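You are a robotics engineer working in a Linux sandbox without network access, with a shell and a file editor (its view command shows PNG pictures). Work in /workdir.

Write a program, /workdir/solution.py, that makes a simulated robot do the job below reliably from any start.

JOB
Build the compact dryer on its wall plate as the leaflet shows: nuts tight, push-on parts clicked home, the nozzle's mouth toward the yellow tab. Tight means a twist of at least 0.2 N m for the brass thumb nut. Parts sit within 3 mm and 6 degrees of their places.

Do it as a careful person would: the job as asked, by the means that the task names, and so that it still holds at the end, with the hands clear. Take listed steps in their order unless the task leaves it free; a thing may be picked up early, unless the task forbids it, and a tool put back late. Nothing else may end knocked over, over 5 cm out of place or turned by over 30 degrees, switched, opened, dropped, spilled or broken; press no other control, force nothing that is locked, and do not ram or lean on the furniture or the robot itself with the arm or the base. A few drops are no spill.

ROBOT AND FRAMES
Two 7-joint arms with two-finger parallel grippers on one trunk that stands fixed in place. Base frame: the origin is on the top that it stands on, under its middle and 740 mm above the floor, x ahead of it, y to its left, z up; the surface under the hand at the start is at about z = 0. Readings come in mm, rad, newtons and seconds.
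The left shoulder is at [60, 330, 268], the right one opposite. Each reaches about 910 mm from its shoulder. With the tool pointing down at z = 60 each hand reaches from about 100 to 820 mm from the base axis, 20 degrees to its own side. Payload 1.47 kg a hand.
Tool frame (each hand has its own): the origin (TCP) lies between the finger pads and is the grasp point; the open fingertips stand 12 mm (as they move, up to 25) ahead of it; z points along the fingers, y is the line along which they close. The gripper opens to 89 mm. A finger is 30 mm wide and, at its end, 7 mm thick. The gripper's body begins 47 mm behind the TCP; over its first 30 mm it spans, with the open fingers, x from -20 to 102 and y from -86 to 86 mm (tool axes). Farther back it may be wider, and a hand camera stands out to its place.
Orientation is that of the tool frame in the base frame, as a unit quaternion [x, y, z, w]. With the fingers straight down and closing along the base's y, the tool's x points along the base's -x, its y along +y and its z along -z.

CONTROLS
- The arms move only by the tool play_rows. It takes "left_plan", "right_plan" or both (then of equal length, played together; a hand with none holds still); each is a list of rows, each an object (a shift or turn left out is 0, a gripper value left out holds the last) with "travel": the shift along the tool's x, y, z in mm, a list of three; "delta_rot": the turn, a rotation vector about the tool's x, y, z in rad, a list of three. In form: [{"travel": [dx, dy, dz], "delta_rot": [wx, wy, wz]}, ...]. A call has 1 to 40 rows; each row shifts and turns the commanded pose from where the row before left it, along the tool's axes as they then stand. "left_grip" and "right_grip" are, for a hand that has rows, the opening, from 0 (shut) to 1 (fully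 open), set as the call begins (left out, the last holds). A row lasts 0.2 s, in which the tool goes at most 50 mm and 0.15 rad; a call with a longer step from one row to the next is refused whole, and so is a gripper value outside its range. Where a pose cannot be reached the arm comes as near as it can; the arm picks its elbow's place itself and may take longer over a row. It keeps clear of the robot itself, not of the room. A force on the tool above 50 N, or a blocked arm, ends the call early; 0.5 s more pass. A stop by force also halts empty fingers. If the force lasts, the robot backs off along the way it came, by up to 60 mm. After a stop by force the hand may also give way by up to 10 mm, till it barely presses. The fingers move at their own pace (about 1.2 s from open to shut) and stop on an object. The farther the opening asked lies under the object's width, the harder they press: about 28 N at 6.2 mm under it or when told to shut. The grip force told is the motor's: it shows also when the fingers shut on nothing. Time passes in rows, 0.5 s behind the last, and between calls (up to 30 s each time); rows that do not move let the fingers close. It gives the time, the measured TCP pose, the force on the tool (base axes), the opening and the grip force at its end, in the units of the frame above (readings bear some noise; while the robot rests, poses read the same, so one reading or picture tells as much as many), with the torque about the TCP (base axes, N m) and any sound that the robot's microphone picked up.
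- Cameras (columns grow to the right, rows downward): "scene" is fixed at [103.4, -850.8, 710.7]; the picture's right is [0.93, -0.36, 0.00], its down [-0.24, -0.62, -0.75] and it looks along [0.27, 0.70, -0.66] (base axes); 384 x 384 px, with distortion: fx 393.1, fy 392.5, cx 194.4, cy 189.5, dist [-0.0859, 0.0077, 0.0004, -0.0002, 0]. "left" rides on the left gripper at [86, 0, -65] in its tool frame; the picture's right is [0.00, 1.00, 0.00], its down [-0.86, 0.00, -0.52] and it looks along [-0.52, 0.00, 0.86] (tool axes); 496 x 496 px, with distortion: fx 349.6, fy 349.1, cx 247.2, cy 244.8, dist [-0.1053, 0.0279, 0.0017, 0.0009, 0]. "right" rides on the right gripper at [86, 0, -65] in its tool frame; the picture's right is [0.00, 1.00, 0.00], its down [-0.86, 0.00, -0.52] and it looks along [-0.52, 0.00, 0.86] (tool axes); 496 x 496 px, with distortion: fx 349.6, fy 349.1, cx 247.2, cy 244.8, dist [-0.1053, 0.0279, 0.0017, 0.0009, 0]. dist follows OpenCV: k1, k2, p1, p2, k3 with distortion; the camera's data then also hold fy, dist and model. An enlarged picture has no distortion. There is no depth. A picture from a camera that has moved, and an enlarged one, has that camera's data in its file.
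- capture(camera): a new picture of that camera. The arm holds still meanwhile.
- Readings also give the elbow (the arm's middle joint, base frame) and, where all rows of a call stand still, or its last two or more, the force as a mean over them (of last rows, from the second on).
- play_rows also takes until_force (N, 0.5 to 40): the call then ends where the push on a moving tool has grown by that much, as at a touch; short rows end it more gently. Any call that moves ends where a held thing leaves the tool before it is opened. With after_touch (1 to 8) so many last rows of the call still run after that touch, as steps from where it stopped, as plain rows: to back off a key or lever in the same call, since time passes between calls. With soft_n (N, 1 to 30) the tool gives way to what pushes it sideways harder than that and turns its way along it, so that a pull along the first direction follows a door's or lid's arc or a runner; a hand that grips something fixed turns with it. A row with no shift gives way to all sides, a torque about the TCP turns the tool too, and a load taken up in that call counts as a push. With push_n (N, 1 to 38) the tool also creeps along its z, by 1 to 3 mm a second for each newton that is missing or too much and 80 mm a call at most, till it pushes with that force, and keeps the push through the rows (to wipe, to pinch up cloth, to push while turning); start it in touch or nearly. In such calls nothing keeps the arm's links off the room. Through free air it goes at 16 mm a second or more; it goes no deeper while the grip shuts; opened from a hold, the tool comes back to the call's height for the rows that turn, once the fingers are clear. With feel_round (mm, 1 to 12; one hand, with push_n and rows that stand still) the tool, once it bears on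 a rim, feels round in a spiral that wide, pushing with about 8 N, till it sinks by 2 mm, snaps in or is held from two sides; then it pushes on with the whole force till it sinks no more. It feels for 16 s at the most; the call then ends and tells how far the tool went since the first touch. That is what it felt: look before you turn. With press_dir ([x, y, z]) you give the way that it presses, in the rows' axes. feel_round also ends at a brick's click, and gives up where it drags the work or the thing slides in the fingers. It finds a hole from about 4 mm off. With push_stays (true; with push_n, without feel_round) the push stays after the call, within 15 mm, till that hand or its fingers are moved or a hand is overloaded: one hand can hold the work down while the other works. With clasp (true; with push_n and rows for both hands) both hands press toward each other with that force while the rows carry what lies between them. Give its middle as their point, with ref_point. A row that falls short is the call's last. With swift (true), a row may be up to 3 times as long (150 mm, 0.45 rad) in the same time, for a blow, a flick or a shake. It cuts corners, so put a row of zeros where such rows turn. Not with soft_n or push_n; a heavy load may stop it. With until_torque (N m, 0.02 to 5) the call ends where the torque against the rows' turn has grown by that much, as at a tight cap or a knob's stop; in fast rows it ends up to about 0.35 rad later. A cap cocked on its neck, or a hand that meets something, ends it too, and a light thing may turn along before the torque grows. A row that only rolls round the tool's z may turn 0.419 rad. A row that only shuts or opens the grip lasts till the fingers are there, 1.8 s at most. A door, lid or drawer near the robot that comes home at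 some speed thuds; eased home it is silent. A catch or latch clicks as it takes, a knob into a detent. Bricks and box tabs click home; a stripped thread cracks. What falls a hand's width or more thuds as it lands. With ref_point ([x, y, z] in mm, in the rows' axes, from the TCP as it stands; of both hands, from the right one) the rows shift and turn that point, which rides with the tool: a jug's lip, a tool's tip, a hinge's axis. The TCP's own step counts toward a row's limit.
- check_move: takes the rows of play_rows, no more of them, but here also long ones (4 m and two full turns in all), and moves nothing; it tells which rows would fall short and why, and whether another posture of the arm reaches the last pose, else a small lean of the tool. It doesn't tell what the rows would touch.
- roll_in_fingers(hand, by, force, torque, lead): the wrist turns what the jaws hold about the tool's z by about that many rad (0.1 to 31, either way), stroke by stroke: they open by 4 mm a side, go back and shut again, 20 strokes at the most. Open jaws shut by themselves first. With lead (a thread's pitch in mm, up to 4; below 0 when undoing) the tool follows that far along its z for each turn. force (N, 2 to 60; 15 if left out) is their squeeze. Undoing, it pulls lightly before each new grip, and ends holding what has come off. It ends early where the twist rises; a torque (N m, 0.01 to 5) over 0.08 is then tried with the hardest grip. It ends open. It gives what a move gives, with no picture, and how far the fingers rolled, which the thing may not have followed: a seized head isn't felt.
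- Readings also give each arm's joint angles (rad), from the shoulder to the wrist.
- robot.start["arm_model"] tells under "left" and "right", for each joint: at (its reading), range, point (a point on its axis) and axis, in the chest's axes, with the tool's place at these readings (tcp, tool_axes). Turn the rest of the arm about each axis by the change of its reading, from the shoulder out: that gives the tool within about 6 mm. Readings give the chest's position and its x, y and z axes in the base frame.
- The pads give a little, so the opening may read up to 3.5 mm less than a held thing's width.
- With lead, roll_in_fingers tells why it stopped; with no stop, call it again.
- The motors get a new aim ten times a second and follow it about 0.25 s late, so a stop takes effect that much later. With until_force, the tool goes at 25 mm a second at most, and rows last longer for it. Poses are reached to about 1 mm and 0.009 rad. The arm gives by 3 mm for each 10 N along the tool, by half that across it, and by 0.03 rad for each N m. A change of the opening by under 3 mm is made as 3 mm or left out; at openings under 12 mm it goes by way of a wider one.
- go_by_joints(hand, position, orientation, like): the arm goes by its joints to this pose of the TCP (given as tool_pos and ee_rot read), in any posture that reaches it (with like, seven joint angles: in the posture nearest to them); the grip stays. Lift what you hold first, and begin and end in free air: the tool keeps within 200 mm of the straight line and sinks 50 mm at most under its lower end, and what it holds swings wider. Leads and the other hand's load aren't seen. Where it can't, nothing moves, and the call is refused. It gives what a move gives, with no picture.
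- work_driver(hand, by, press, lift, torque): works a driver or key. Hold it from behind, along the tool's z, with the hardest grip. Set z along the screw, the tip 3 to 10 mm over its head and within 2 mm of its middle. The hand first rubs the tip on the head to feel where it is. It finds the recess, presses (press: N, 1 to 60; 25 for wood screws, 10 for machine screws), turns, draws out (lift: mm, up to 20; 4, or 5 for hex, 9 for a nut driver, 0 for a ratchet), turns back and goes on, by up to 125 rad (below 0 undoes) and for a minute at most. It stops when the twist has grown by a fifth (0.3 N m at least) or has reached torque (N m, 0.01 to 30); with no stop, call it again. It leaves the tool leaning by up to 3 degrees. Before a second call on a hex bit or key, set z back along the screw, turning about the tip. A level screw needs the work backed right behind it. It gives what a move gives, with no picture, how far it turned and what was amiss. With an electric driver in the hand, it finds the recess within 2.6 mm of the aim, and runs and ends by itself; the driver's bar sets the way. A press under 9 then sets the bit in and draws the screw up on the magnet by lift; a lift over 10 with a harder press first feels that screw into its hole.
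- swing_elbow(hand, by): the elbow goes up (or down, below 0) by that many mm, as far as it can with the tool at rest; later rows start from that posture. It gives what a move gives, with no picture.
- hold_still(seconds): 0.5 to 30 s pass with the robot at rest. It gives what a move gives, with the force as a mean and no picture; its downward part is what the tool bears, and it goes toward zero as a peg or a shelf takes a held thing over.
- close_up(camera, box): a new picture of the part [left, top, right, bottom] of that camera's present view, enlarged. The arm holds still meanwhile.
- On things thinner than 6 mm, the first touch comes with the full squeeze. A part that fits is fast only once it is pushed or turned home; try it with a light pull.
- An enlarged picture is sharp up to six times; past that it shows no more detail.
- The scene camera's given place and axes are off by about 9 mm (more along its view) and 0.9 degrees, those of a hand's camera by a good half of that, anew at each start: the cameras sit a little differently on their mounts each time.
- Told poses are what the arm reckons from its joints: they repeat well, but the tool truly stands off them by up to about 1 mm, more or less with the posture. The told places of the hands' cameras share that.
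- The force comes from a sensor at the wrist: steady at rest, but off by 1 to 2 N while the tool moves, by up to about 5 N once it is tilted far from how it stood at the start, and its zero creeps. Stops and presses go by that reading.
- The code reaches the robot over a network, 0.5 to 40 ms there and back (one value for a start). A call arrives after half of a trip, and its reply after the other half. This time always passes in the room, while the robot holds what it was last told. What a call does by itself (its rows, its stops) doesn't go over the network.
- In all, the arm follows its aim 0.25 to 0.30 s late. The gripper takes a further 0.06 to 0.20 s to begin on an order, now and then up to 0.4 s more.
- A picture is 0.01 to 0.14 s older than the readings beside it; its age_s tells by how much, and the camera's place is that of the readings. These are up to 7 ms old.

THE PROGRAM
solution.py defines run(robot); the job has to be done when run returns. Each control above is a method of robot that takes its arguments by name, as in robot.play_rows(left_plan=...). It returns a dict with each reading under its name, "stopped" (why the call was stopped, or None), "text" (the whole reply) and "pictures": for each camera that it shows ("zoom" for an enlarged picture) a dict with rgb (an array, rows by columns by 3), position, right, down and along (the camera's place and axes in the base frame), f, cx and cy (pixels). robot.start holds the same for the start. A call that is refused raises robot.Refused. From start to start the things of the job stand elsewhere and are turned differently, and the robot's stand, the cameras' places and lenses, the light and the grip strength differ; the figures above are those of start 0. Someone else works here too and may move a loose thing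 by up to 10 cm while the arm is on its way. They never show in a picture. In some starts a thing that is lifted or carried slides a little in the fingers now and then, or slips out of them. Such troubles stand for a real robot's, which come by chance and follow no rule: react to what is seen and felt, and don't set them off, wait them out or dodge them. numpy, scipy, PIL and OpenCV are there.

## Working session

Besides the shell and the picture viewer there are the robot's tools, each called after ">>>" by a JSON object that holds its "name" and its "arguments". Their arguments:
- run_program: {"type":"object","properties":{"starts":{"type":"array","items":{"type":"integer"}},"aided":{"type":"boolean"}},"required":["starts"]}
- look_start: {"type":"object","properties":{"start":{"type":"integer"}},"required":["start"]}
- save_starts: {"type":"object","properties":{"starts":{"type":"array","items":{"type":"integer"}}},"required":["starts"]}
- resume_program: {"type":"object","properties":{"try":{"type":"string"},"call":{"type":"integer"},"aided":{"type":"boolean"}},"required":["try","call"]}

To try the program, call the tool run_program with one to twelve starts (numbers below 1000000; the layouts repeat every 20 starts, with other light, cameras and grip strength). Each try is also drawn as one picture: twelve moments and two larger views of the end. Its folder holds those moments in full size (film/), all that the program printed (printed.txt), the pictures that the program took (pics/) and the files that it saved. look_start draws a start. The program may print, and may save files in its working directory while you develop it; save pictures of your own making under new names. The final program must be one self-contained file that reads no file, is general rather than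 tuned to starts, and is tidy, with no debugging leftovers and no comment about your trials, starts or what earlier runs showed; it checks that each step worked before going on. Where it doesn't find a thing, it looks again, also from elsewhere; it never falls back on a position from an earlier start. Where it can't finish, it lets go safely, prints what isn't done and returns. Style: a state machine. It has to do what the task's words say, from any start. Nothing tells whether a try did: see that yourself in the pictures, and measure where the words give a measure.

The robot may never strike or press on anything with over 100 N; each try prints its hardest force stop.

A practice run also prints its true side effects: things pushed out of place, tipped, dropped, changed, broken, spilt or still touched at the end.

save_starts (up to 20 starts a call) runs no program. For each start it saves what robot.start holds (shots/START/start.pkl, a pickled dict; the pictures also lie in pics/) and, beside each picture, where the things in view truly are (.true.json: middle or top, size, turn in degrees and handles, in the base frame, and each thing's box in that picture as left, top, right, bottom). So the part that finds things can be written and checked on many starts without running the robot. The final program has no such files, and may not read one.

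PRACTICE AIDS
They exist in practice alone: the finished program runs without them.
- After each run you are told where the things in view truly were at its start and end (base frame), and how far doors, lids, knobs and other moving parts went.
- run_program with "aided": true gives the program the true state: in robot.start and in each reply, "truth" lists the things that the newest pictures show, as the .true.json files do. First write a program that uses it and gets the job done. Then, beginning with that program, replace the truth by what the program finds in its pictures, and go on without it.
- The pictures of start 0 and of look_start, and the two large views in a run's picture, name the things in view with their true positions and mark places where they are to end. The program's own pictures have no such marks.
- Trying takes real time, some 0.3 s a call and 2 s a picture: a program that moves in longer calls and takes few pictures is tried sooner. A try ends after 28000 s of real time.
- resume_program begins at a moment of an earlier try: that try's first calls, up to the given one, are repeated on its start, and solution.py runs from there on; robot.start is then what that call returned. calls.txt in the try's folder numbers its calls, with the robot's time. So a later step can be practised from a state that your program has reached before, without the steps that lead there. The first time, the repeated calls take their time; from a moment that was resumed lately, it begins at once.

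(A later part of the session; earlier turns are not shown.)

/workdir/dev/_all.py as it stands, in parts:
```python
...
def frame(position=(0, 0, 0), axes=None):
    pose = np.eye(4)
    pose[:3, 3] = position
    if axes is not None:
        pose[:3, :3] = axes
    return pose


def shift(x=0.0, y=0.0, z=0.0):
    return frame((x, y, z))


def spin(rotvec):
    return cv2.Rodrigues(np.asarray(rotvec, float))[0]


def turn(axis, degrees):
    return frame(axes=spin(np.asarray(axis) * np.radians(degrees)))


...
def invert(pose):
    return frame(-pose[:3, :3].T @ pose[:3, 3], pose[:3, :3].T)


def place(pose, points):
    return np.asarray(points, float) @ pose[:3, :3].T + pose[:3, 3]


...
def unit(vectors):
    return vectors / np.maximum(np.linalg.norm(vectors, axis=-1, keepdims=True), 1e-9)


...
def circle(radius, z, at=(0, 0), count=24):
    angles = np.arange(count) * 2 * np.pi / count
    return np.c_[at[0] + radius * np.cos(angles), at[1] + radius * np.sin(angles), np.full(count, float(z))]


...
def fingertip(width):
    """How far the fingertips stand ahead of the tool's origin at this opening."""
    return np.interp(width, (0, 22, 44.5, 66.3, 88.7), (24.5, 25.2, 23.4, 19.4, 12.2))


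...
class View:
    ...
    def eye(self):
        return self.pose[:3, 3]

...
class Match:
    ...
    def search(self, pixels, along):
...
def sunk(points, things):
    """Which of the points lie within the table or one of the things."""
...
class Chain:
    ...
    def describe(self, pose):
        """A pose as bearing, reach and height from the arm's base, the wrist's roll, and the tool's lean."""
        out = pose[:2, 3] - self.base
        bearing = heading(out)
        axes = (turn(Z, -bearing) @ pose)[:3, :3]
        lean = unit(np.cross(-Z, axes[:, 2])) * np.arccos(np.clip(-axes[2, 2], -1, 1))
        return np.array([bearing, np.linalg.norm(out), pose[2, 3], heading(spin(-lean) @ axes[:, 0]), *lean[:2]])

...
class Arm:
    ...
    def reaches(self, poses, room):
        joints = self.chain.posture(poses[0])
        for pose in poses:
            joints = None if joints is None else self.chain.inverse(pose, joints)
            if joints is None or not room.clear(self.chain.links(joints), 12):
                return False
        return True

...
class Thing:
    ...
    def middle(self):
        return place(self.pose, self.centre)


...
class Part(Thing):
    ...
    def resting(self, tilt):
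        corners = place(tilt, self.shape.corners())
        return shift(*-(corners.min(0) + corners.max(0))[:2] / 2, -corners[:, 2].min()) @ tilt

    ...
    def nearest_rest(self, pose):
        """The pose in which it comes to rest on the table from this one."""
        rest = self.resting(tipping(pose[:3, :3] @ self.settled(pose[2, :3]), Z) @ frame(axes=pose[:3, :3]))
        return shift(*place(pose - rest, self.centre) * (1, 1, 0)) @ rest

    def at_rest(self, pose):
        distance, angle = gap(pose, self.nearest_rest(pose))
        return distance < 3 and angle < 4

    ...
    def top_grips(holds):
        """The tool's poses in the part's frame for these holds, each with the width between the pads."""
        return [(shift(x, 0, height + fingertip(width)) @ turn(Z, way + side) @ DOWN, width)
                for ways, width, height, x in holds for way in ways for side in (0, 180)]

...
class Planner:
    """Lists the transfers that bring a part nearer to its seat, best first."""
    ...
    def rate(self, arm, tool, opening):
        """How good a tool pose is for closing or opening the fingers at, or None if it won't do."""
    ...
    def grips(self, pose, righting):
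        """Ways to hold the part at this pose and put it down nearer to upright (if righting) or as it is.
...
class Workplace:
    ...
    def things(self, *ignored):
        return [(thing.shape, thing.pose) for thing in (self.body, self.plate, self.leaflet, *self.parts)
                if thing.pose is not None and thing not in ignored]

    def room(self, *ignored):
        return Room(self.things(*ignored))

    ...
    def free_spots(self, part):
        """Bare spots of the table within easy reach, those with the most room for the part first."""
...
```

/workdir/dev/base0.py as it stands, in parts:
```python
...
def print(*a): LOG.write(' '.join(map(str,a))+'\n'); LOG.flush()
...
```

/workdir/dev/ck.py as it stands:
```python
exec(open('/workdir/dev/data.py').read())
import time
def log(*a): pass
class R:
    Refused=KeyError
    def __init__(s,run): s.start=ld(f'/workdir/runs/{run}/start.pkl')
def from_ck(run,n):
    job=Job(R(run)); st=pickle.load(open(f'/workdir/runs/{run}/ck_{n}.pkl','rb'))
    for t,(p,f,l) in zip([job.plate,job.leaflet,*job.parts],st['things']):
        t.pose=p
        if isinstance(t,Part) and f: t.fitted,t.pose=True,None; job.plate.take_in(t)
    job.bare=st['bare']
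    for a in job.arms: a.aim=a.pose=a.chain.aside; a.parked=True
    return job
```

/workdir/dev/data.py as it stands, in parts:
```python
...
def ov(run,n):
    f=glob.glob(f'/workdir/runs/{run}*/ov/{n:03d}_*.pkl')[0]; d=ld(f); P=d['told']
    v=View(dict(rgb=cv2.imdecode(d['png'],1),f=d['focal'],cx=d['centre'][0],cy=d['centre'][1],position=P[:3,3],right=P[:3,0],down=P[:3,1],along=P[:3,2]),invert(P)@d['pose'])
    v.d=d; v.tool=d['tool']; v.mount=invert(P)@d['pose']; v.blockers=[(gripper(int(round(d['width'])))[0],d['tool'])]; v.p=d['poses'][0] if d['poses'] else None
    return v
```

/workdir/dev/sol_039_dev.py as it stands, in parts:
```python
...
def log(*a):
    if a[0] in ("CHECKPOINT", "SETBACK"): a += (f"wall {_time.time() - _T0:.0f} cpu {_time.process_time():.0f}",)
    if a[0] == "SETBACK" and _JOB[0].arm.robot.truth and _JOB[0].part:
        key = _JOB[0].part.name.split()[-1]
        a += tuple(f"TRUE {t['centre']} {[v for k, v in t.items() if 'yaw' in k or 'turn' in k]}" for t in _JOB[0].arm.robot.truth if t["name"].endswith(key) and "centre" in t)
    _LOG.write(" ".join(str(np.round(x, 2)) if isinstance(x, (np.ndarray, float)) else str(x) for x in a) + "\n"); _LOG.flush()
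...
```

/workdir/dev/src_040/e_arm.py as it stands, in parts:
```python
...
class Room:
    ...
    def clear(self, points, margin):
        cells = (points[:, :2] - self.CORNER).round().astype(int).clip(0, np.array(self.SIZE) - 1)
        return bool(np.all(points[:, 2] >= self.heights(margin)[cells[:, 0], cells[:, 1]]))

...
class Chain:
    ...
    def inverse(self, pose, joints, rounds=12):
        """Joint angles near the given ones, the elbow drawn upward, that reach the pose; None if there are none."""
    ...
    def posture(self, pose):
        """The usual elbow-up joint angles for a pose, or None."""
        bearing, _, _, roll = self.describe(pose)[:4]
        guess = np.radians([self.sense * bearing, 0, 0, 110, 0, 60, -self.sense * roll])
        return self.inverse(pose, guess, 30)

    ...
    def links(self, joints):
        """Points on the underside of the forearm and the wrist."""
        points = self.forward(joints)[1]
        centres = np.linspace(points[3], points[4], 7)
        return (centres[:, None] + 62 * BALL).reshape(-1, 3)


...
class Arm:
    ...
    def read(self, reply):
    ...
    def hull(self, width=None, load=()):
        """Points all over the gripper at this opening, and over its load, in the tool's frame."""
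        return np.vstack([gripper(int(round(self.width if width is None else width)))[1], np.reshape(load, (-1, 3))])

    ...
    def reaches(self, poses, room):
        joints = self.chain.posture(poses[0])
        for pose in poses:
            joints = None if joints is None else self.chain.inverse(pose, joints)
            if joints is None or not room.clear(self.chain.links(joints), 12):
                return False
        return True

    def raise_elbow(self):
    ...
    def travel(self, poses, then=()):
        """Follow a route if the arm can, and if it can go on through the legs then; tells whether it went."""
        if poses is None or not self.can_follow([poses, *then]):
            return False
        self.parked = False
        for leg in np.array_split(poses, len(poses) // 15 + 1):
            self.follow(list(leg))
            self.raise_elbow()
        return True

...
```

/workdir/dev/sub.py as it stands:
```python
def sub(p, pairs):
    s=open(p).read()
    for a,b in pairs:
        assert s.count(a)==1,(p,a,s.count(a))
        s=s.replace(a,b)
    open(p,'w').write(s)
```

```bash
cd /workdir; cat > /tmp/e4.py <<'EOF'
exec(open('/workdir/dev/sub.py').read())
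sub('src/e_arm.py', [
('''        joints = self.chain.posture(poses[0])
        for pose in poses:
            joints = None if joints is None else self.chain.inverse(pose, joints)
            if joints is None or not room.clear(self.chain.links(joints), 12):
                return False
        return True
''', '''        """Whether the arm gets through the poses with its forearm clear, and without whipping its wrist round."""
        joints = self.chain.posture(poses[0])
        if joints is None:
            return False
        for pose in poses:
            before, joints = joints, self.chain.inverse(pose, joints)
            if joints is None or abs(joints[4] - before[4]) > 0.45 or not room.clear(self.chain.links(joints), 12):
                return False
        return True
'''),
('''        for leg in np.array_split(poses, len(poses) // 15 + 1):
''', '''        leaning = any(pose[2, 2] > -0.8 for pose in poses)
        for leg in np.array_split(poses, len(poses) // (7 if leaning else 15) + 1):
'''),
])
EOF
python3 /tmp/e4.py; cat > dev/t_fall.py <<'EOF'
exec(open('/workdir/dev/ck.py').read())
CASES={'a':('041_start157',809,8,194),'b':('041_start151',1352,10,279),'c':('038_start110',1018,7,264)}
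def case(k):
    run,n,i,o=CASES[k]; job=from_ck(run,n); v=ov(run,o); p=job.parts[i]; p.pose=v.p; job.plate.pose=v.d['things'][0]
    return job,p
if __name__=='__main__':
  for k in sys.argv[1:]:
    job,p=case(k); room=job.room(p); pl=Planner(job.arms,p,job.plate.pose@p.seat,room,job.free_spots(p))
    print(k,p.name,np.round(place(invert(job.plate.pose),p.middle()),1),np.round((invert(job.plate.pose)@p.pose)[:3,2],2),p.at_rest(p.pose))
    for righting in (True,False):
        G=[(list(g),up,m) for g,up,m in pl.grips(p.pose,righting)]; n=sum(len(g) for g,_,_ in G)
        arm=job.arms[0]; c=collections.Counter()
        for g,_,_ in G:
            for grip,w in g:
                t=p.pose@grip
                a=room.clear(place(t,arm.hull(w+7)),2); b=a and all(room.clear(place(t@shift(z=-d),arm.hull(w+7)),2) for d in (15,35,65))
                c['at']+=a; c['way']+=b; c['closing']+=b and room.clear(place(t,arm.hull(w)),1)
                c['rate']+=b and any(pl.rate(A,t,w+7) is not None for A in job.arms)
        print(' righting',righting,len(G),n,dict(c))
EOF
python3 dev/t_fall.py a b c
```

```text
a thumb nut [ 2.2 75.1 19.5] [ 0.03  0.57 -0.82] False
 righting True 699 963 {'at': 0, 'way': 0, 'closing': 0, 'rate': 0}
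 righting False 426 578 {'at': 0, 'way': 0, 'closing': 0, 'rate': 0}
b air filter [ 17.9 -36.2  31. ] [ 0.99 -0.1   0.03] False
 righting True 315 1032 {'at': 0, 'way': 0, 'closing': 0, 'rate': 0}
 righting False 342 1558 {'at': 0, 'way': 0, 'closing': 0, 'rate': 0}
c thumb nut [ 12.4 -50.6  16. ] [0.36 0.8  0.47] False
 righting True 357 884 {'at': 0, 'way': 0, 'closing': 0, 'rate': 0}
 righting False 261 623 {'at': 0, 'way': 0, 'closing': 0, 'rate': 0}
```

```bash
cd /workdir; cat > /tmp/bf.py <<'EOF'
__name__='x'; exec(open('/workdir/dev/t_fall.py').read())
def brute(job,p,room,spare=5,margin=1,tilts=(0,)):
    arm=job.arms[0]; pose=p.pose; up=pose[2,:3]; out=[]
    S=p.fine_skin; H=S[:,2].max()
    lines=[]
    for way in range(0,360,15):
        a=spin(Z*np.radians(way))@X
        for h in np.arange(2.5,H-1,4):
            r=np.linalg.norm(S[np.abs(S[:,2]-h)<1.5,:2],axis=1).max(); lines.append((a,h*Z,2*r,'side'))
    R=np.linalg.norm(S[:,:2],axis=1).max()
    for a in (Z,-Z):
        for pt in [np.zeros(3),*circle(R*.45,0,count=6),*circle(R*.85,0,count=12)]:
            col=S[np.linalg.norm(S[:,:2]-pt[:2],axis=1)<2.5]; lines.append((a,pt+Z*(col[:,2].min()+col[:,2].max())/2,np.ptp(col[:,2]),'face'))
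    for a,c,w,kind in lines:
        if abs(a@up)>.85: continue
        hull=np.vstack([arm.hull(w+spare)]); 
        for lean in range(-70,71,10):
            al=spin(a*np.radians(lean))@unit((up@a)*a-up)
            if -al@up<0.3: continue
            ax=np.array([np.cross(a,al),a,al]).T
            for aside in (0,-6,6,-12,12):
                for depth in (3,6,10):
                    tip=c+depth*al+aside*ax[:,0]; g=frame(tip,ax)@shift(z=-fingertip(w))
                    if not room.clear(place(pose@g,hull[::5]),margin) or not room.clear(place(pose@g,hull),margin): continue
                    loc=(S-tip)@ax; pad=loc[(np.abs(loc[:,0])<16)&(loc[:,2]<1)]
                    if np.abs(pad[:,1]).max()>w/2+1: continue
                    way=all(room.clear(place(pose@g@shift(z=-d),hull),margin) for d in (15,35,65))
                    if way: out.append((kind,round(w),np.round(pose[:3,:3]@a,2),np.round(pose[:3,:3]@al,2),aside,depth,g,w))
    return out
if sys.argv[1]!='lib':
  for k in sys.argv[1:]:
    job,p=case(k); room=job.room(p); t=time.time()
    for spare,margin in ((7,2),(5,1)):
        o=brute(job,p,room,spare,margin); pl=Planner(job.arms,p,None,room,[])
        ok=[x for x in o if any(abs(A.chain.describe(p.pose@x[6])[3])<160 and A.reaches([p.pose@x[6]],room) for A in job.arms)]
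        print(k,spare,margin,len(o),len(ok),collections.Counter((x[0],x[1]) for x in ok),f'{time.time()-t:.0f}s')
        for x in ok[::max(1,len(ok)//3)][:3]: print('   ',*x[:6])
EOF
python3 /tmp/bf.py a b c
```

```text
a 7 2 0 0 Counter() 1s
a 5 1 5 3 Counter({('side', 15): 3}) 3s
    side 15 [0.68 0.59 0.44] [ 0.21  0.41 -0.89] 6 3
    side 15 [0.84 0.43 0.33] [ 0.51 -0.46 -0.72] -12 3
    side 15 [0.84 0.43 0.33] [ 0.12  0.44 -0.89] 12 3
b 7 2 0 0 Counter() 1s
b 5 1 0 0 Counter() 2s
c 7 2 0 0 Counter() 1s
c 5 1 0 0 Counter() 2s
```

```bash
cd /workdir; cat > /tmp/drops.py <<'EOF'
import re,glob,numpy as np,pickle
n=on=0; out=[]
for f in sorted(sum([glob.glob(f'/workdir/runs/{r}_*/log.txt') for r in ('027','038','039','040','041')],[])):
    P=None; part=None; fin=None; st=None
    for l in open(f):
        if l.startswith('calibrated'): P=np.array(re.findall(r'\[(.*?)\]',l)[1].split(),float)
        if l.startswith('STATE'): st=l.split()[1]; part=l.split(' ',2)[2].strip()
        if l.startswith('transfer'): fin=' True ' in l
        if 'left the tool' in l and l.startswith('  #'):
            p=np.array(re.search(r'\[([-\d., ]+)\] F',l).group(1).split(','),float)-P; n+=1
            if abs(p[0])<105 and abs(p[1])<115: on+=1; out.append(f"{part}{'' if fin else '(t)'}:{st}{p.round().astype(int).tolist()}")
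print(n,on); print('; '.join(out))
EOF
python3 /tmp/drops.py
```

```text
47 9
terminal block:carry[-62, -60, 78]; heater:carry[-68, -105, 174]; motor:carry[36, 22, 87]; motor:carry[-72, -52, 106]; motor:carry[-5, 25, 103]; terminal block:carry[-60, -60, 73]; fuse carrier:carry[-47, 96, 100]; thumb nut(t):carry[-3, 70, 140]; thumb nut:carry[-22, -81, 123]
```

```bash
cd /workdir; cat > /tmp/gm.py <<'EOF'
__name__='x'; exec(open('/workdir/dev/t_fall.py').read())
job,p=case('a'); room=job.room(p); P=job.plate.pose; arm=job.arms[0]; things=job.things(p)
pl=Planner(job.arms,p,None,room,[]); rng=np.random.default_rng(0)
kinds={'up':p.resting(np.eye(4)),'down':p.resting(turn(X,180)),'side':p.nearest_rest(turn(X,90))}
kinds['side']=shift(*-place(kinds['side'],p.centre)*(1,1,0))@kinds['side']
k=sys.argv[1]; r=kinds[k]
G=[(g,w) for rt in (True,False) for gs,_,_ in pl.grips(shift(z=4)@r,rt) for g,w in gs]
if k=='up': G+=p.top_grips(p.holds)
G=list({g.round(0).tobytes()+g[:3,:3].round(2).tobytes():(g,w) for g,w in G}.values())
H=[place(g,arm.hull(w+7)) for g,w in G]
print(k,len(G))
for x in range(88,-89,-8):
    s=''
    for y in range(96,-97,-6):
        pose=P@shift(x,y,4.3)@turn(Z,rng.uniform(0,360))@r
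        if sunk(place(pose,p.skin),things).any(): s+=' '; continue
        ok=any(room.clear(place(pose,h[::9]),2) and room.clear(place(pose,h),2) and all(room.clear(place(pose@g@shift(z=-d)@invert(g),h),2) for d in (15,35,65)) for h,(g,w) in zip(H,G))
        s+='.' if ok else '#'
    print(f'{x:4d} {s}')
EOF
python3 /tmp/gm.py side > /tmp/g1 & python3 /tmp/gm.py down > /tmp/g2; wait; paste /tmp/g1 /tmp/g2
```

```text
side 1374	down 866
  88 ........      .   .     .........	  88 ......                   ........
  80 ........     .    . .   ...#.#...	  80 ......                # ###......
  72 .....#.               ###      ..	  72 .....###  #      ##   #        ..
  64 ....####          ######        .	  64 .....#####      ########        .
  56 ...### #          ######        .	  56 ....####         #######        .
  48 .#                  #           .	  48 ..    ##          ##            .
  40 .     #                         .	  40 .                 #             .
  32 .                               .	  32 .                 #             .
  24 ..                #     #       .	  24       ##          ##           #.
  16  . #####           ###########   	  16   ..####         ##############  
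   8    #.###          ########    # .	   8 .  #######      #########       #
   0   . #.#.. ##       #####         	   0    .###.################         
  -8     #.######      ######         	  -8    ###..################         
 -16     .##.####       #####         	 -16    ###....####  ## #####         
 -24 .   .#.##### ##    .####         	 -24    .......##  # # ## ###       ..
 -32   ..    ####  .   .######     # .	 -32 .  .     .# # ##  # # ###       .
 -40 ...      ##. #. #   . #### # ###.	 -40 ...      .##  ##### # ##########.
 -48 ..#       ##.# .......         ..	 -48 ...      ## #  ####            #.
 -56 ...       .#.  ...   #         ..	 -56 ...      ########## ##         ..
 -64 ...     ###...   ...           ..	 -64 ...      ### ##   #  #         ..
 -72 .....                          ..	 -72 ....    .  .    #  #           ..
 -80 .......  .             . #  .....	 -80 ......                   .#......
 -88 .......      ..        ..........	 -88 ........                 ........
```

```bash
cd /workdir && cat dev/final.sh && ls dev src && diff -r src dev/src_040 | head -120
```

```text
#!/bin/bash
# final build -> solution.py
cd /workdir; cat src/[a-y]*.py | grep -v '#DEV$' > solution.py; python3 -m py_compile solution.py && python3 -m pyflakes solution.py 2>/dev/null; awk 'length>120{print FILENAME": "FNR": "length}' solution.py | wc -l
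dev:
_all.py
base0.py
cal.pkl
cal0.pkl
calviews.pkl
ck.py
data.py
dbg.py
drop.py
drop2.py
final.sh
id.pkl
lg.sh
m_cal.py
m_cal2.py
m_cal3.py
m_col.py
m_cover.py
m_cover2.py
m_f.py
m_fan.py
m_hn.py
m_id.py
m_lab.py
m_parts.py
m_plate.py
m_plate2.py
m_plate3.py
mk.sh
mont.py
mountL0.pkl
sol_023.py
sol_039_dev.py
src_039
src_040
src_v1
src_v2
src_v3
src_v4
src_v5
sub.py
sum.sh
t_15.py
t_18.py
t_cal41.py
t_fall.py
t_hold.py
t_hunt.py
t_plan.py
t_probe.py
t_rec.py
t_rest.py
t_survey.py
t_track.py
tools.py
x.py

src:
a_geometry.py
b_things.py
c_vision.py
d_search.py
e_arm.py
f_parts.py
g_plan.py
h_job.py
diff -r src/e_arm.py dev/src_040/e_arm.py
274d273
<         """Whether the arm gets through the poses with its forearm clear, and without whipping its wrist round."""
276,277d274
<         if joints is None:
<             return False
279,280c276,277
<             before, joints = joints, self.chain.inverse(pose, joints)
<             if joints is None or abs(joints[4] - before[4]) > 0.45 or not room.clear(self.chain.links(joints), 12):
---
>             joints = None if joints is None else self.chain.inverse(pose, joints)
>             if joints is None or not room.clear(self.chain.links(joints), 12):
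297,298c294
<         leaning = any(pose[2, 2] > -0.8 for pose in poses)
<         for leg in np.array_split(poses, len(poses) // (7 if leaning else 15) + 1):
---
>         for leg in np.array_split(poses, len(poses) // 15 + 1):
diff -r src/h_job.py dev/src_040/h_job.py
188,190d187
<         twins = [self.plate.pose @ other.seat for other in self.parts if other.fitted and other.name == part.name]
<         if any(gap(pose, twin)[0] < 8 for twin in twins):
<             return
```

```bash
cd /workdir && dev/final.sh && wc -l solution.py && sed -n 1,420p solution.py
```

```text
0
2312 solution.py
"""Builds the compact dryer on its wall plate, in the leaflet's order.

The hand cameras find the plate and the parts by their colours and by fitting models of their edges. A part that
lies on its side is first stood up on the table. Each part is then measured in the fingers, lowered into its seat by
touch, clicked home or screwed tight, and checked. The states are the methods of Job, at the end of this file.
"""

import collections
import copy
import functools
import itertools
import time

import cv2
import numpy as np
from scipy import ndimage
from scipy.spatial import ConvexHull
from scipy.spatial.transform import Rotation

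# ---------------------------------------------------------------------------
# Poses: 4 x 4 matrices, lengths in mm, angles in degrees unless named rad
# ---------------------------------------------------------------------------

X, Y, Z = np.eye(3)


def frame(position=(0, 0, 0), axes=None):
    pose = np.eye(4)
    pose[:3, 3] = position
    if axes is not None:
        pose[:3, :3] = axes
    return pose


def shift(x=0.0, y=0.0, z=0.0):
    return frame((x, y, z))


def spin(rotvec):
    return cv2.Rodrigues(np.asarray(rotvec, float))[0]


def turn(axis, degrees):
    return frame(axes=spin(np.asarray(axis) * np.radians(degrees)))


def rotvec_of(axes):
    return Rotation.from_matrix(axes[:3, :3]).as_rotvec()


def invert(pose):
    return frame(-pose[:3, :3].T @ pose[:3, 3], pose[:3, :3].T)


def place(pose, points):
    return np.asarray(points, float) @ pose[:3, :3].T + pose[:3, 3]


def nudge(pose, step):
    """The pose shifted by step[:3] and turned about its own origin by step[3:] (rad), in the outer axes."""
    return frame(pose[:3, 3] + step[:3], spin(step[3:]) @ pose[:3, :3])


def between(start, end, share):
    return nudge(start, share * np.r_[end[:3, 3] - start[:3, 3], rotvec_of(end @ invert(start))])


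def gap(a, b):
    """Distance (mm) and angle (degrees) between two poses."""
    return np.linalg.norm(a[:3, 3] - b[:3, 3]), np.degrees(np.linalg.norm(rotvec_of(a @ invert(b))))


def heading(vector):
    return np.degrees(np.arctan2(vector[1], vector[0]))


def wrap(degrees):
    return (degrees + 180) % 360 - 180


def unit(vectors):
    return vectors / np.maximum(np.linalg.norm(vectors, axis=-1, keepdims=True), 1e-9)


def tipping(start, end):
    """The least turn that takes one direction to the other."""
    return frame(axes=Rotation.align_vectors([end], [start])[0].as_matrix())


def circle(radius, z, at=(0, 0), count=24):
    angles = np.arange(count) * 2 * np.pi / count
    return np.c_[at[0] + radius * np.cos(angles), at[1] + radius * np.sin(angles), np.full(count, float(z))]


def rectangle(length, width, z, at=(0, 0)):
    return np.array([[at[0] + i * length / 2, at[1] + j * width / 2, z]
                     for i, j in ((-1, -1), (1, -1), (1, 1), (-1, 1))], float)


def brick(xs, ys, zs):
    return np.array(list(itertools.product(xs, ys, zs)), float)


class Solid:
    """A convex body, given by its corners, with a convex hole if it has one."""

    SKIN = 0.2

    def __init__(self, corners, hole=None):
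        self.corners, self.hole_corners = np.asarray(corners, float), hole
        self.planes = self.planes_of(self.corners)
        self.hole = None if hole is None else self.planes_of(hole)

    def moved(self, pose):
        return Solid(place(pose, self.corners), None if self.hole is None else place(pose, self.hole_corners))

    @staticmethod
    def planes_of(corners):
        return np.unique(ConvexHull(corners).equations.round(5), axis=0)

    @staticmethod
    def passage(planes, points, rays, skin):
        """Where each ray enters and leaves the body, as shares of its length."""
        height = points @ planes[:, :3].T + planes[:, 3] + skin
        slope = rays @ planes[:, :3].T
        slope[np.abs(slope) < 1e-9] = 1e-9
        crossing = -height / slope
        return np.where(slope < 0, crossing, 0).max(1).clip(0), np.where(slope > 0, crossing, 1).min(1)

    def encloses(self, points, depth):
        """Which of the points lie deeper than that in the body."""
        inside = (points @ self.planes[:, :3].T + self.planes[:, 3]).max(1) < -depth
        if self.hole is None:
            return inside
        return inside & ((points @ self.hole[:, :3].T + self.hole[:, 3]).max(1) > depth)

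    def hides(self, points, eye):
        enter, leave = self.passage(self.planes, points, eye - points, self.SKIN)
        hidden = enter < leave
        if self.hole is not None:
            hole_enter, hole_leave = self.passage(self.hole, points, eye - points, -self.SKIN)
            hidden &= (hole_enter > enter) | (hole_leave < leave)
        return hidden


class Shape:
    """What a thing looks like (its edges and round walls) and the room it takes (its solids)."""

    def __init__(self, spacing=2.0):
        self.spacing = spacing
        self.points = np.zeros((0, 3))
        self.tangents = np.zeros((0, 3))
        self.walls = np.zeros((0, 5))
        self.solids = []

    def count(self, length):
        return max(2, int(round(length / self.spacing)))

    def add(self, points, tangents):
        self.points = np.vstack([self.points, points])
        self.tangents = np.vstack([self.tangents, np.broadcast_to(tangents, points.shape)])

    def line(self, start, end):
        start, end = np.asarray(start, float), np.asarray(end, float)
        count = self.count(np.linalg.norm(end - start))
        self.add(start + np.outer((np.arange(count) + 0.5) / count, end - start), unit(end - start))

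    def loop(self, corners):
        for start, end in zip(corners, np.roll(corners, -1, axis=0)):
            self.line(start, end)

    def ring(self, radius, z, at=(0, 0)):
        points = circle(radius, z, at, max(12, self.count(2 * np.pi * radius)))
        self.add(points, np.cross(Z, unit(points - (*at, z))))

    def lathe(self, profile, at=(0, 0), bore=None, rings=None):
        """A round body from its outline of (radius, z); rings picks the corners of it that show as edges."""
        for index in range(len(profile)) if rings is None else rings:
            self.ring(*profile[index], at)
        for (r0, z0), (r1, z1) in zip(profile, profile[1:]):
            if z1 - z0 > 3.5:
                count = self.count(z1 - z0)
                share = (np.arange(count) + 0.5) / count
                self.walls = np.vstack([self.walls, np.c_[np.tile(at, (count, 1)), r0 + (r1 - r0) * share,
                                                          z0 + (z1 - z0) * share,
                                                          np.full(count, (r1 - r0) / (z1 - z0))]])
        hole = bore and np.vstack([circle(bore * 1.01, z, at) for z in (profile[0][1] - 1, profile[-1][1] + 1)])
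        self.solids.append(Solid(np.vstack([circle(r, z, at) for r, z in profile]), hole))

    def prism(self, layers, hole=None):
        """A body with flat faces from its horizontal sections, lowest first."""
        for layer in layers:
            self.loop(layer)
        for lower, upper in zip(layers, layers[1:]):
            if upper[0, 2] - lower[0, 2] > 5:
                for start, end in zip(lower, upper):
                    self.line(start, end)
        self.solids.append(Solid(np.vstack(layers), hole))

    def include(self, other, pose):
        """Take in another shape that stands upright at this pose."""
        self.add(place(pose, other.points), other.tangents @ pose[:3, :3].T)
        centres = place(pose, other.walls[:, [0, 1, 3]])
        self.walls = np.vstack([self.walls, np.c_[centres[:, :2], other.walls[:, 2], centres[:, 2], other.walls[:, 4]]])
        self.solids += [solid.moved(pose) for solid in other.solids]

    def corners(self):
        return np.vstack([solid.corners for solid in self.solids])

    def edges(self, eye):
        """Edge points and their directions for an eye at this place: sharp edges and the outlines of walls."""
        points, tangents = [self.points], [self.tangents]
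        centre, (radius, z, slope) = self.walls[:, :2], self.walls[:, 2:].T
        toward = eye[:2] - centre
        cosine = (radius + slope * (eye[2] - z)) / np.maximum(np.linalg.norm(toward, axis=1), 1e-6)
        shows = np.abs(cosine) < 0.95
        for side in (-1, 1):
            angle = np.arctan2(toward[:, 1], toward[:, 0]) + side * np.arccos(cosine.clip(-1, 1))
            out = np.c_[np.cos(angle), np.sin(angle)]
            points.append(np.c_[centre + radius[:, None] * out, z][shows])
            tangents.append(unit(np.c_[slope[:, None] * out, np.ones(len(z))])[shows])
        return np.vstack(points), np.vstack(tangents)

    def hides(self, points, eye):
        hidden = np.zeros(len(points), bool)
        for solid in self.solids:
            hidden[~hidden] = solid.hides(points[~hidden], eye)
        return hidden


# ---------------------------------------------------------------------------
# The things. Each has its origin under its middle, z up, and x away from the yellow tab once it is fitted.
# ---------------------------------------------------------------------------

PLATE_TOP = 4.0
STUDS = ((36, -32), (36, 76))
POST_TOP, STUD_TOP = 66.6, 82.0


def plate_shape():
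    shape = Shape(3.0)
    shape.prism([rectangle(184, 204, z) for z in (0, PLATE_TOP)])
    shape.prism([rectangle(16, 60, z, (-100, 0)) for z in (0, PLATE_TOP - 0.4)])
    for at, outer, inner, top in (((-48, 0), 24.5, 21, 18), ((36, 22), 26.9, 24, 19.9), ((-12, -66), 17, 14.2, 21.9)):
        shape.lathe([(outer, PLATE_TOP), (outer, top)], at, bore=inner)
        shape.ring(inner, PLATE_TOP, at)
        shape.ring(inner + 0.6, top - 0.6, at)
    for at, length, width, top in (((48, -68), 43, 35, 16), ((-60, -60), 23, 39, 14), ((-50, 62), 33, 21, 16)):
        hole = [rectangle(length - 5.8, width - 5.8, z, at) for z in (PLATE_TOP, top + 1)]
        shape.prism([rectangle(length, width, z, at) for z in (PLATE_TOP, top)], np.vstack(hole))
        shape.loop(hole[0])
    for at in STUDS:
        shape.lathe([(6, PLATE_TOP), (6, POST_TOP)], at)
        shape.lathe([(3, POST_TOP), (3, STUD_TOP - 1), (2, STUD_TOP)], at, rings=[2])
    for side in (-1, 1):
        shape.solids.append(Solid(brick((80 * side, 84 * side), (-39, 51), (PLATE_TOP, 18))))
        shape.solids.append(Solid(brick((-29, 15), (90 * side, 94 * side), (PLATE_TOP, 18))))
    return shape


def block_shape(length, width, height):
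    shape = Shape(1.5)
    shape.prism([rectangle(length - inset, width - inset, z) for inset, z in ((2.4, 0), (0, 2), (0, height))])
    return shape


def panel(x, ys, zs):
    return np.array([[x, ys[i], zs[j]] for i, j in ((0, 0), (1, 0), (1, 1), (0, 1))], float)


def fuse_shape():
    shape = block_shape(26, 14, 32)
    shape.loop(rectangle(18, 6.2, 32.1))
    return shape


def terminal_shape():
    shape = block_shape(16, 32, 28)
    for y in (-10, 0, 10):
        shape.ring(3.1, 28.1, (0, y))
    return shape


def timer_shape():
    shape = block_shape(36, 28, 42)
    shape.ring(8, 42.1)
    for x in (-18.1, 18.1):
        shape.loop(panel(x, (-12, 12), (20, 36)))
    return shape


def motor_shape():
    shape = Shape(1.5)
    shape.lathe([(21.5, 0), (23, 1.5), (23, 34.4), (21.5, 35.9)], rings=[1, 2, 3])
    shape.lathe([(6, 35.9), (6, 37.2)], rings=[1])
    shape.lathe([(3, 37.2), (3, 52), (2, 53)], rings=[2])
    for radius, z in ((23, 17.5), (23, 29.5), (18.8, 35.9), (11.1, 35.9)):
        shape.ring(radius, z)
    return shape


def capacitor_shape():
    shape = Shape(1.5)
    shape.lathe([(12.4, 0), (13.5, 1.1), (13.5, 50.9), (12.4, 52)], rings=[1, 2])
    for radius, z in ((13.5, 42), (13.5, 47.9), (10.8, 52.1)):
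        shape.ring(radius, z)
    return shape


def fan_shape():
    shape = Shape(1.5)
    shape.lathe([(28, 0), (28, 21.6)], bore=22.4)
    shape.lathe([(8, 2), (8, 15.6)], rings=[1])
    shape.lathe([(27.5, 0), (27.5, 2.2)], rings=[])
    for radius, z in ((22.4, 21.6), (28, 2.2), (28, 20.2), (3.35, 15.6)):
        shape.ring(radius, z)
    return shape


def housing_shape():
    shape = Shape(1.8)
    shape.lathe([(34.45, 0), (34.45, 44.4), (33, 45.8)], rings=[0, 1])
    shape.lathe([(20.5, 46), (20.5, 58.8), (19.5, 59.8)], bore=17, rings=[0, 1])
    shape.ring(17.05, 59.8)
    shape.prism([rectangle(28, 29.7, z, (-43, -17.1)) for z in (1, 32.4)])
    for side in (-1, 1):
        shape.lathe([(9.5, 42.3), (9.5, 45.7)], (0, 54 * side), bore=4.1)
        shape.solids.append(Solid(brick((-8, 8), (30 * side, 49 * side), (42.3, 45.9))))
        for z in (42.3, 45.8):
            shape.ring(4.1, z, (0, 54 * side))
            for x in (-8, 8):
                shape.line((x, 35 * side, z), (x, 48 * side, z))
    return shape


def nut_shape():
    shape = Shape(1.0)
    shape.lathe([(7.6, 0), (7.6, 8.9)], rings=[0])
    shape.lathe([(12.4, 8.9), (12.4, 18.8), (11.5, 19.8)], rings=[0, 2])
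    shape.ring(3.4, 19.8)
    return shape


def heater_shape():
    shape = Shape(1.5)
    shape.lathe([(18.4, 0), (20, 1.6), (20, 78)], rings=[1, 2])
    shape.ring(20, 16)
    shape.ring(17, 78)
    return shape


def filter_shape():
    shape = Shape(1.5)
    shape.lathe([(26.45, 0), (26.45, 18)])
    for radius in (5, 10, 15, 20):
        shape.ring(radius, 18)
    return shape


COVER_TOP = 96.3
COLLAR, BEZEL = (-48, 0), (-48, 57.9)


def cover_shape():
    shape = Shape(3.0)
    corners = [np.vstack([circle(radius, z, corner[:2], 12) for corner in rectangle(159, 179, 0)])
               for radius, z in ((8, 0), (8, COVER_TOP - 4), (5.5, COVER_TOP - 0.5))]
    shape.solids.append(Solid(np.vstack(corners)))
    for z, inset in ((0, 0), (COVER_TOP - 2.6, 0.65)):
        for side in (-1, 1):
            shape.line((side * (87.5 - inset), -86, z), (side * (87.5 - inset), 86, z))
            shape.line((-76, side * (97.5 - inset), z), (76, side * (97.5 - inset), z))
    for slot in range(7):
        outline = rectangle(2.8, 65.7, COVER_TOP - 0.25, (15.3 + 7 * slot, 22.1))
        for side, shape.spacing in enumerate((0.6, 5.0, 0.6, 5.0)):
            shape.line(outline[side - 4], outline[side - 3])
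    shape.spacing = 1.2
    shape.lathe([(22.95, COVER_TOP), (22.95, 110.5), (21.8, 111.8)], COLLAR, bore=18.7, rings=[0, 1])
    shape.lathe([(15.25, COVER_TOP), (15.25, 105.2)], BEZEL, bore=10.5, rings=[1])
    for radius, z, at in ((18.7, 111.8, COLLAR), (18.6, 96.4, COLLAR), (11.75, 105.2, BEZEL), (10.25, 103.6, BEZEL)):
        shape.ring(radius, z, at)
    return shape


def button_shape():
    shape = Shape(1.0)
    shape.lathe([(9.5, 0), (9.5, 7.9)], rings=[0])
    shape.lathe([(14, 7.9), (14, 16.4), (12, 18.4)])
    return shape


def nozzle_shape():
    shape = Shape(1.5)
    shape.lathe([(27.05, 0), (27.05, 17.4), (26.9, 26), (23, 36.8), (12, 41), (1, 42)], rings=[0, 1, 3])
    shape.ring(25.2, 0)
    shape.solids.append(Solid(brick((-37, -10), (-17.2, 17.2), (20, 35.7))))
    shape.spacing = 1.0
    for z, root in ((36, -17), (19.7, -22)):
        shape.line((-36.4, -15, z), (-36.4, 15, z))
        for y in (-17.15, 17.15):
            shape.line((-35, y, z), (root, y, z))
    for y in (-17.15, 17.15):
        shape.line((-36.6, y, 21), (-36.6, y, 35))
    shape.spacing = 2.0
    for y in range(-12, 13, 6):
        shape.loop(panel(-37.3, (y - 2.1, y + 2.1), (21.7, 34.9)))
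    return shape


def leaflet_shape():
    """The leaflet on its stand and the wall behind it, with the origin at the middle of the leaflet's foot."""
    shape = Shape(8.0)
    shape.loop(np.array([[0, -210, 0], [0, 210, 0], [153, 210, 265], [153, -210, 265]], float))
    for x in range(0, 150, 10):
        shape.solids.append(Solid(brick((x + 3, 195), (-210, 210), (0, min(1.73 * (x + 3), 265)))))
    shape.solids.append(Solid(brick((185, 400), (-1000, 1000), (0, 600))))
    return shape


def robot_shape(bases):
```

```bash
cd /workdir && mkdir -p dev/src_042 && cp src/*.py dev/src_042/ && cp solution.py dev/sol_042_final.py && md5sum solution.py && grep -n -i -E "debug|trial|start [0-9]|layout|TODO|pickle|open\(|truth" solution.py
```

```text
11559dca3f28e9a0e8e457a7438e9800  solution.py
```

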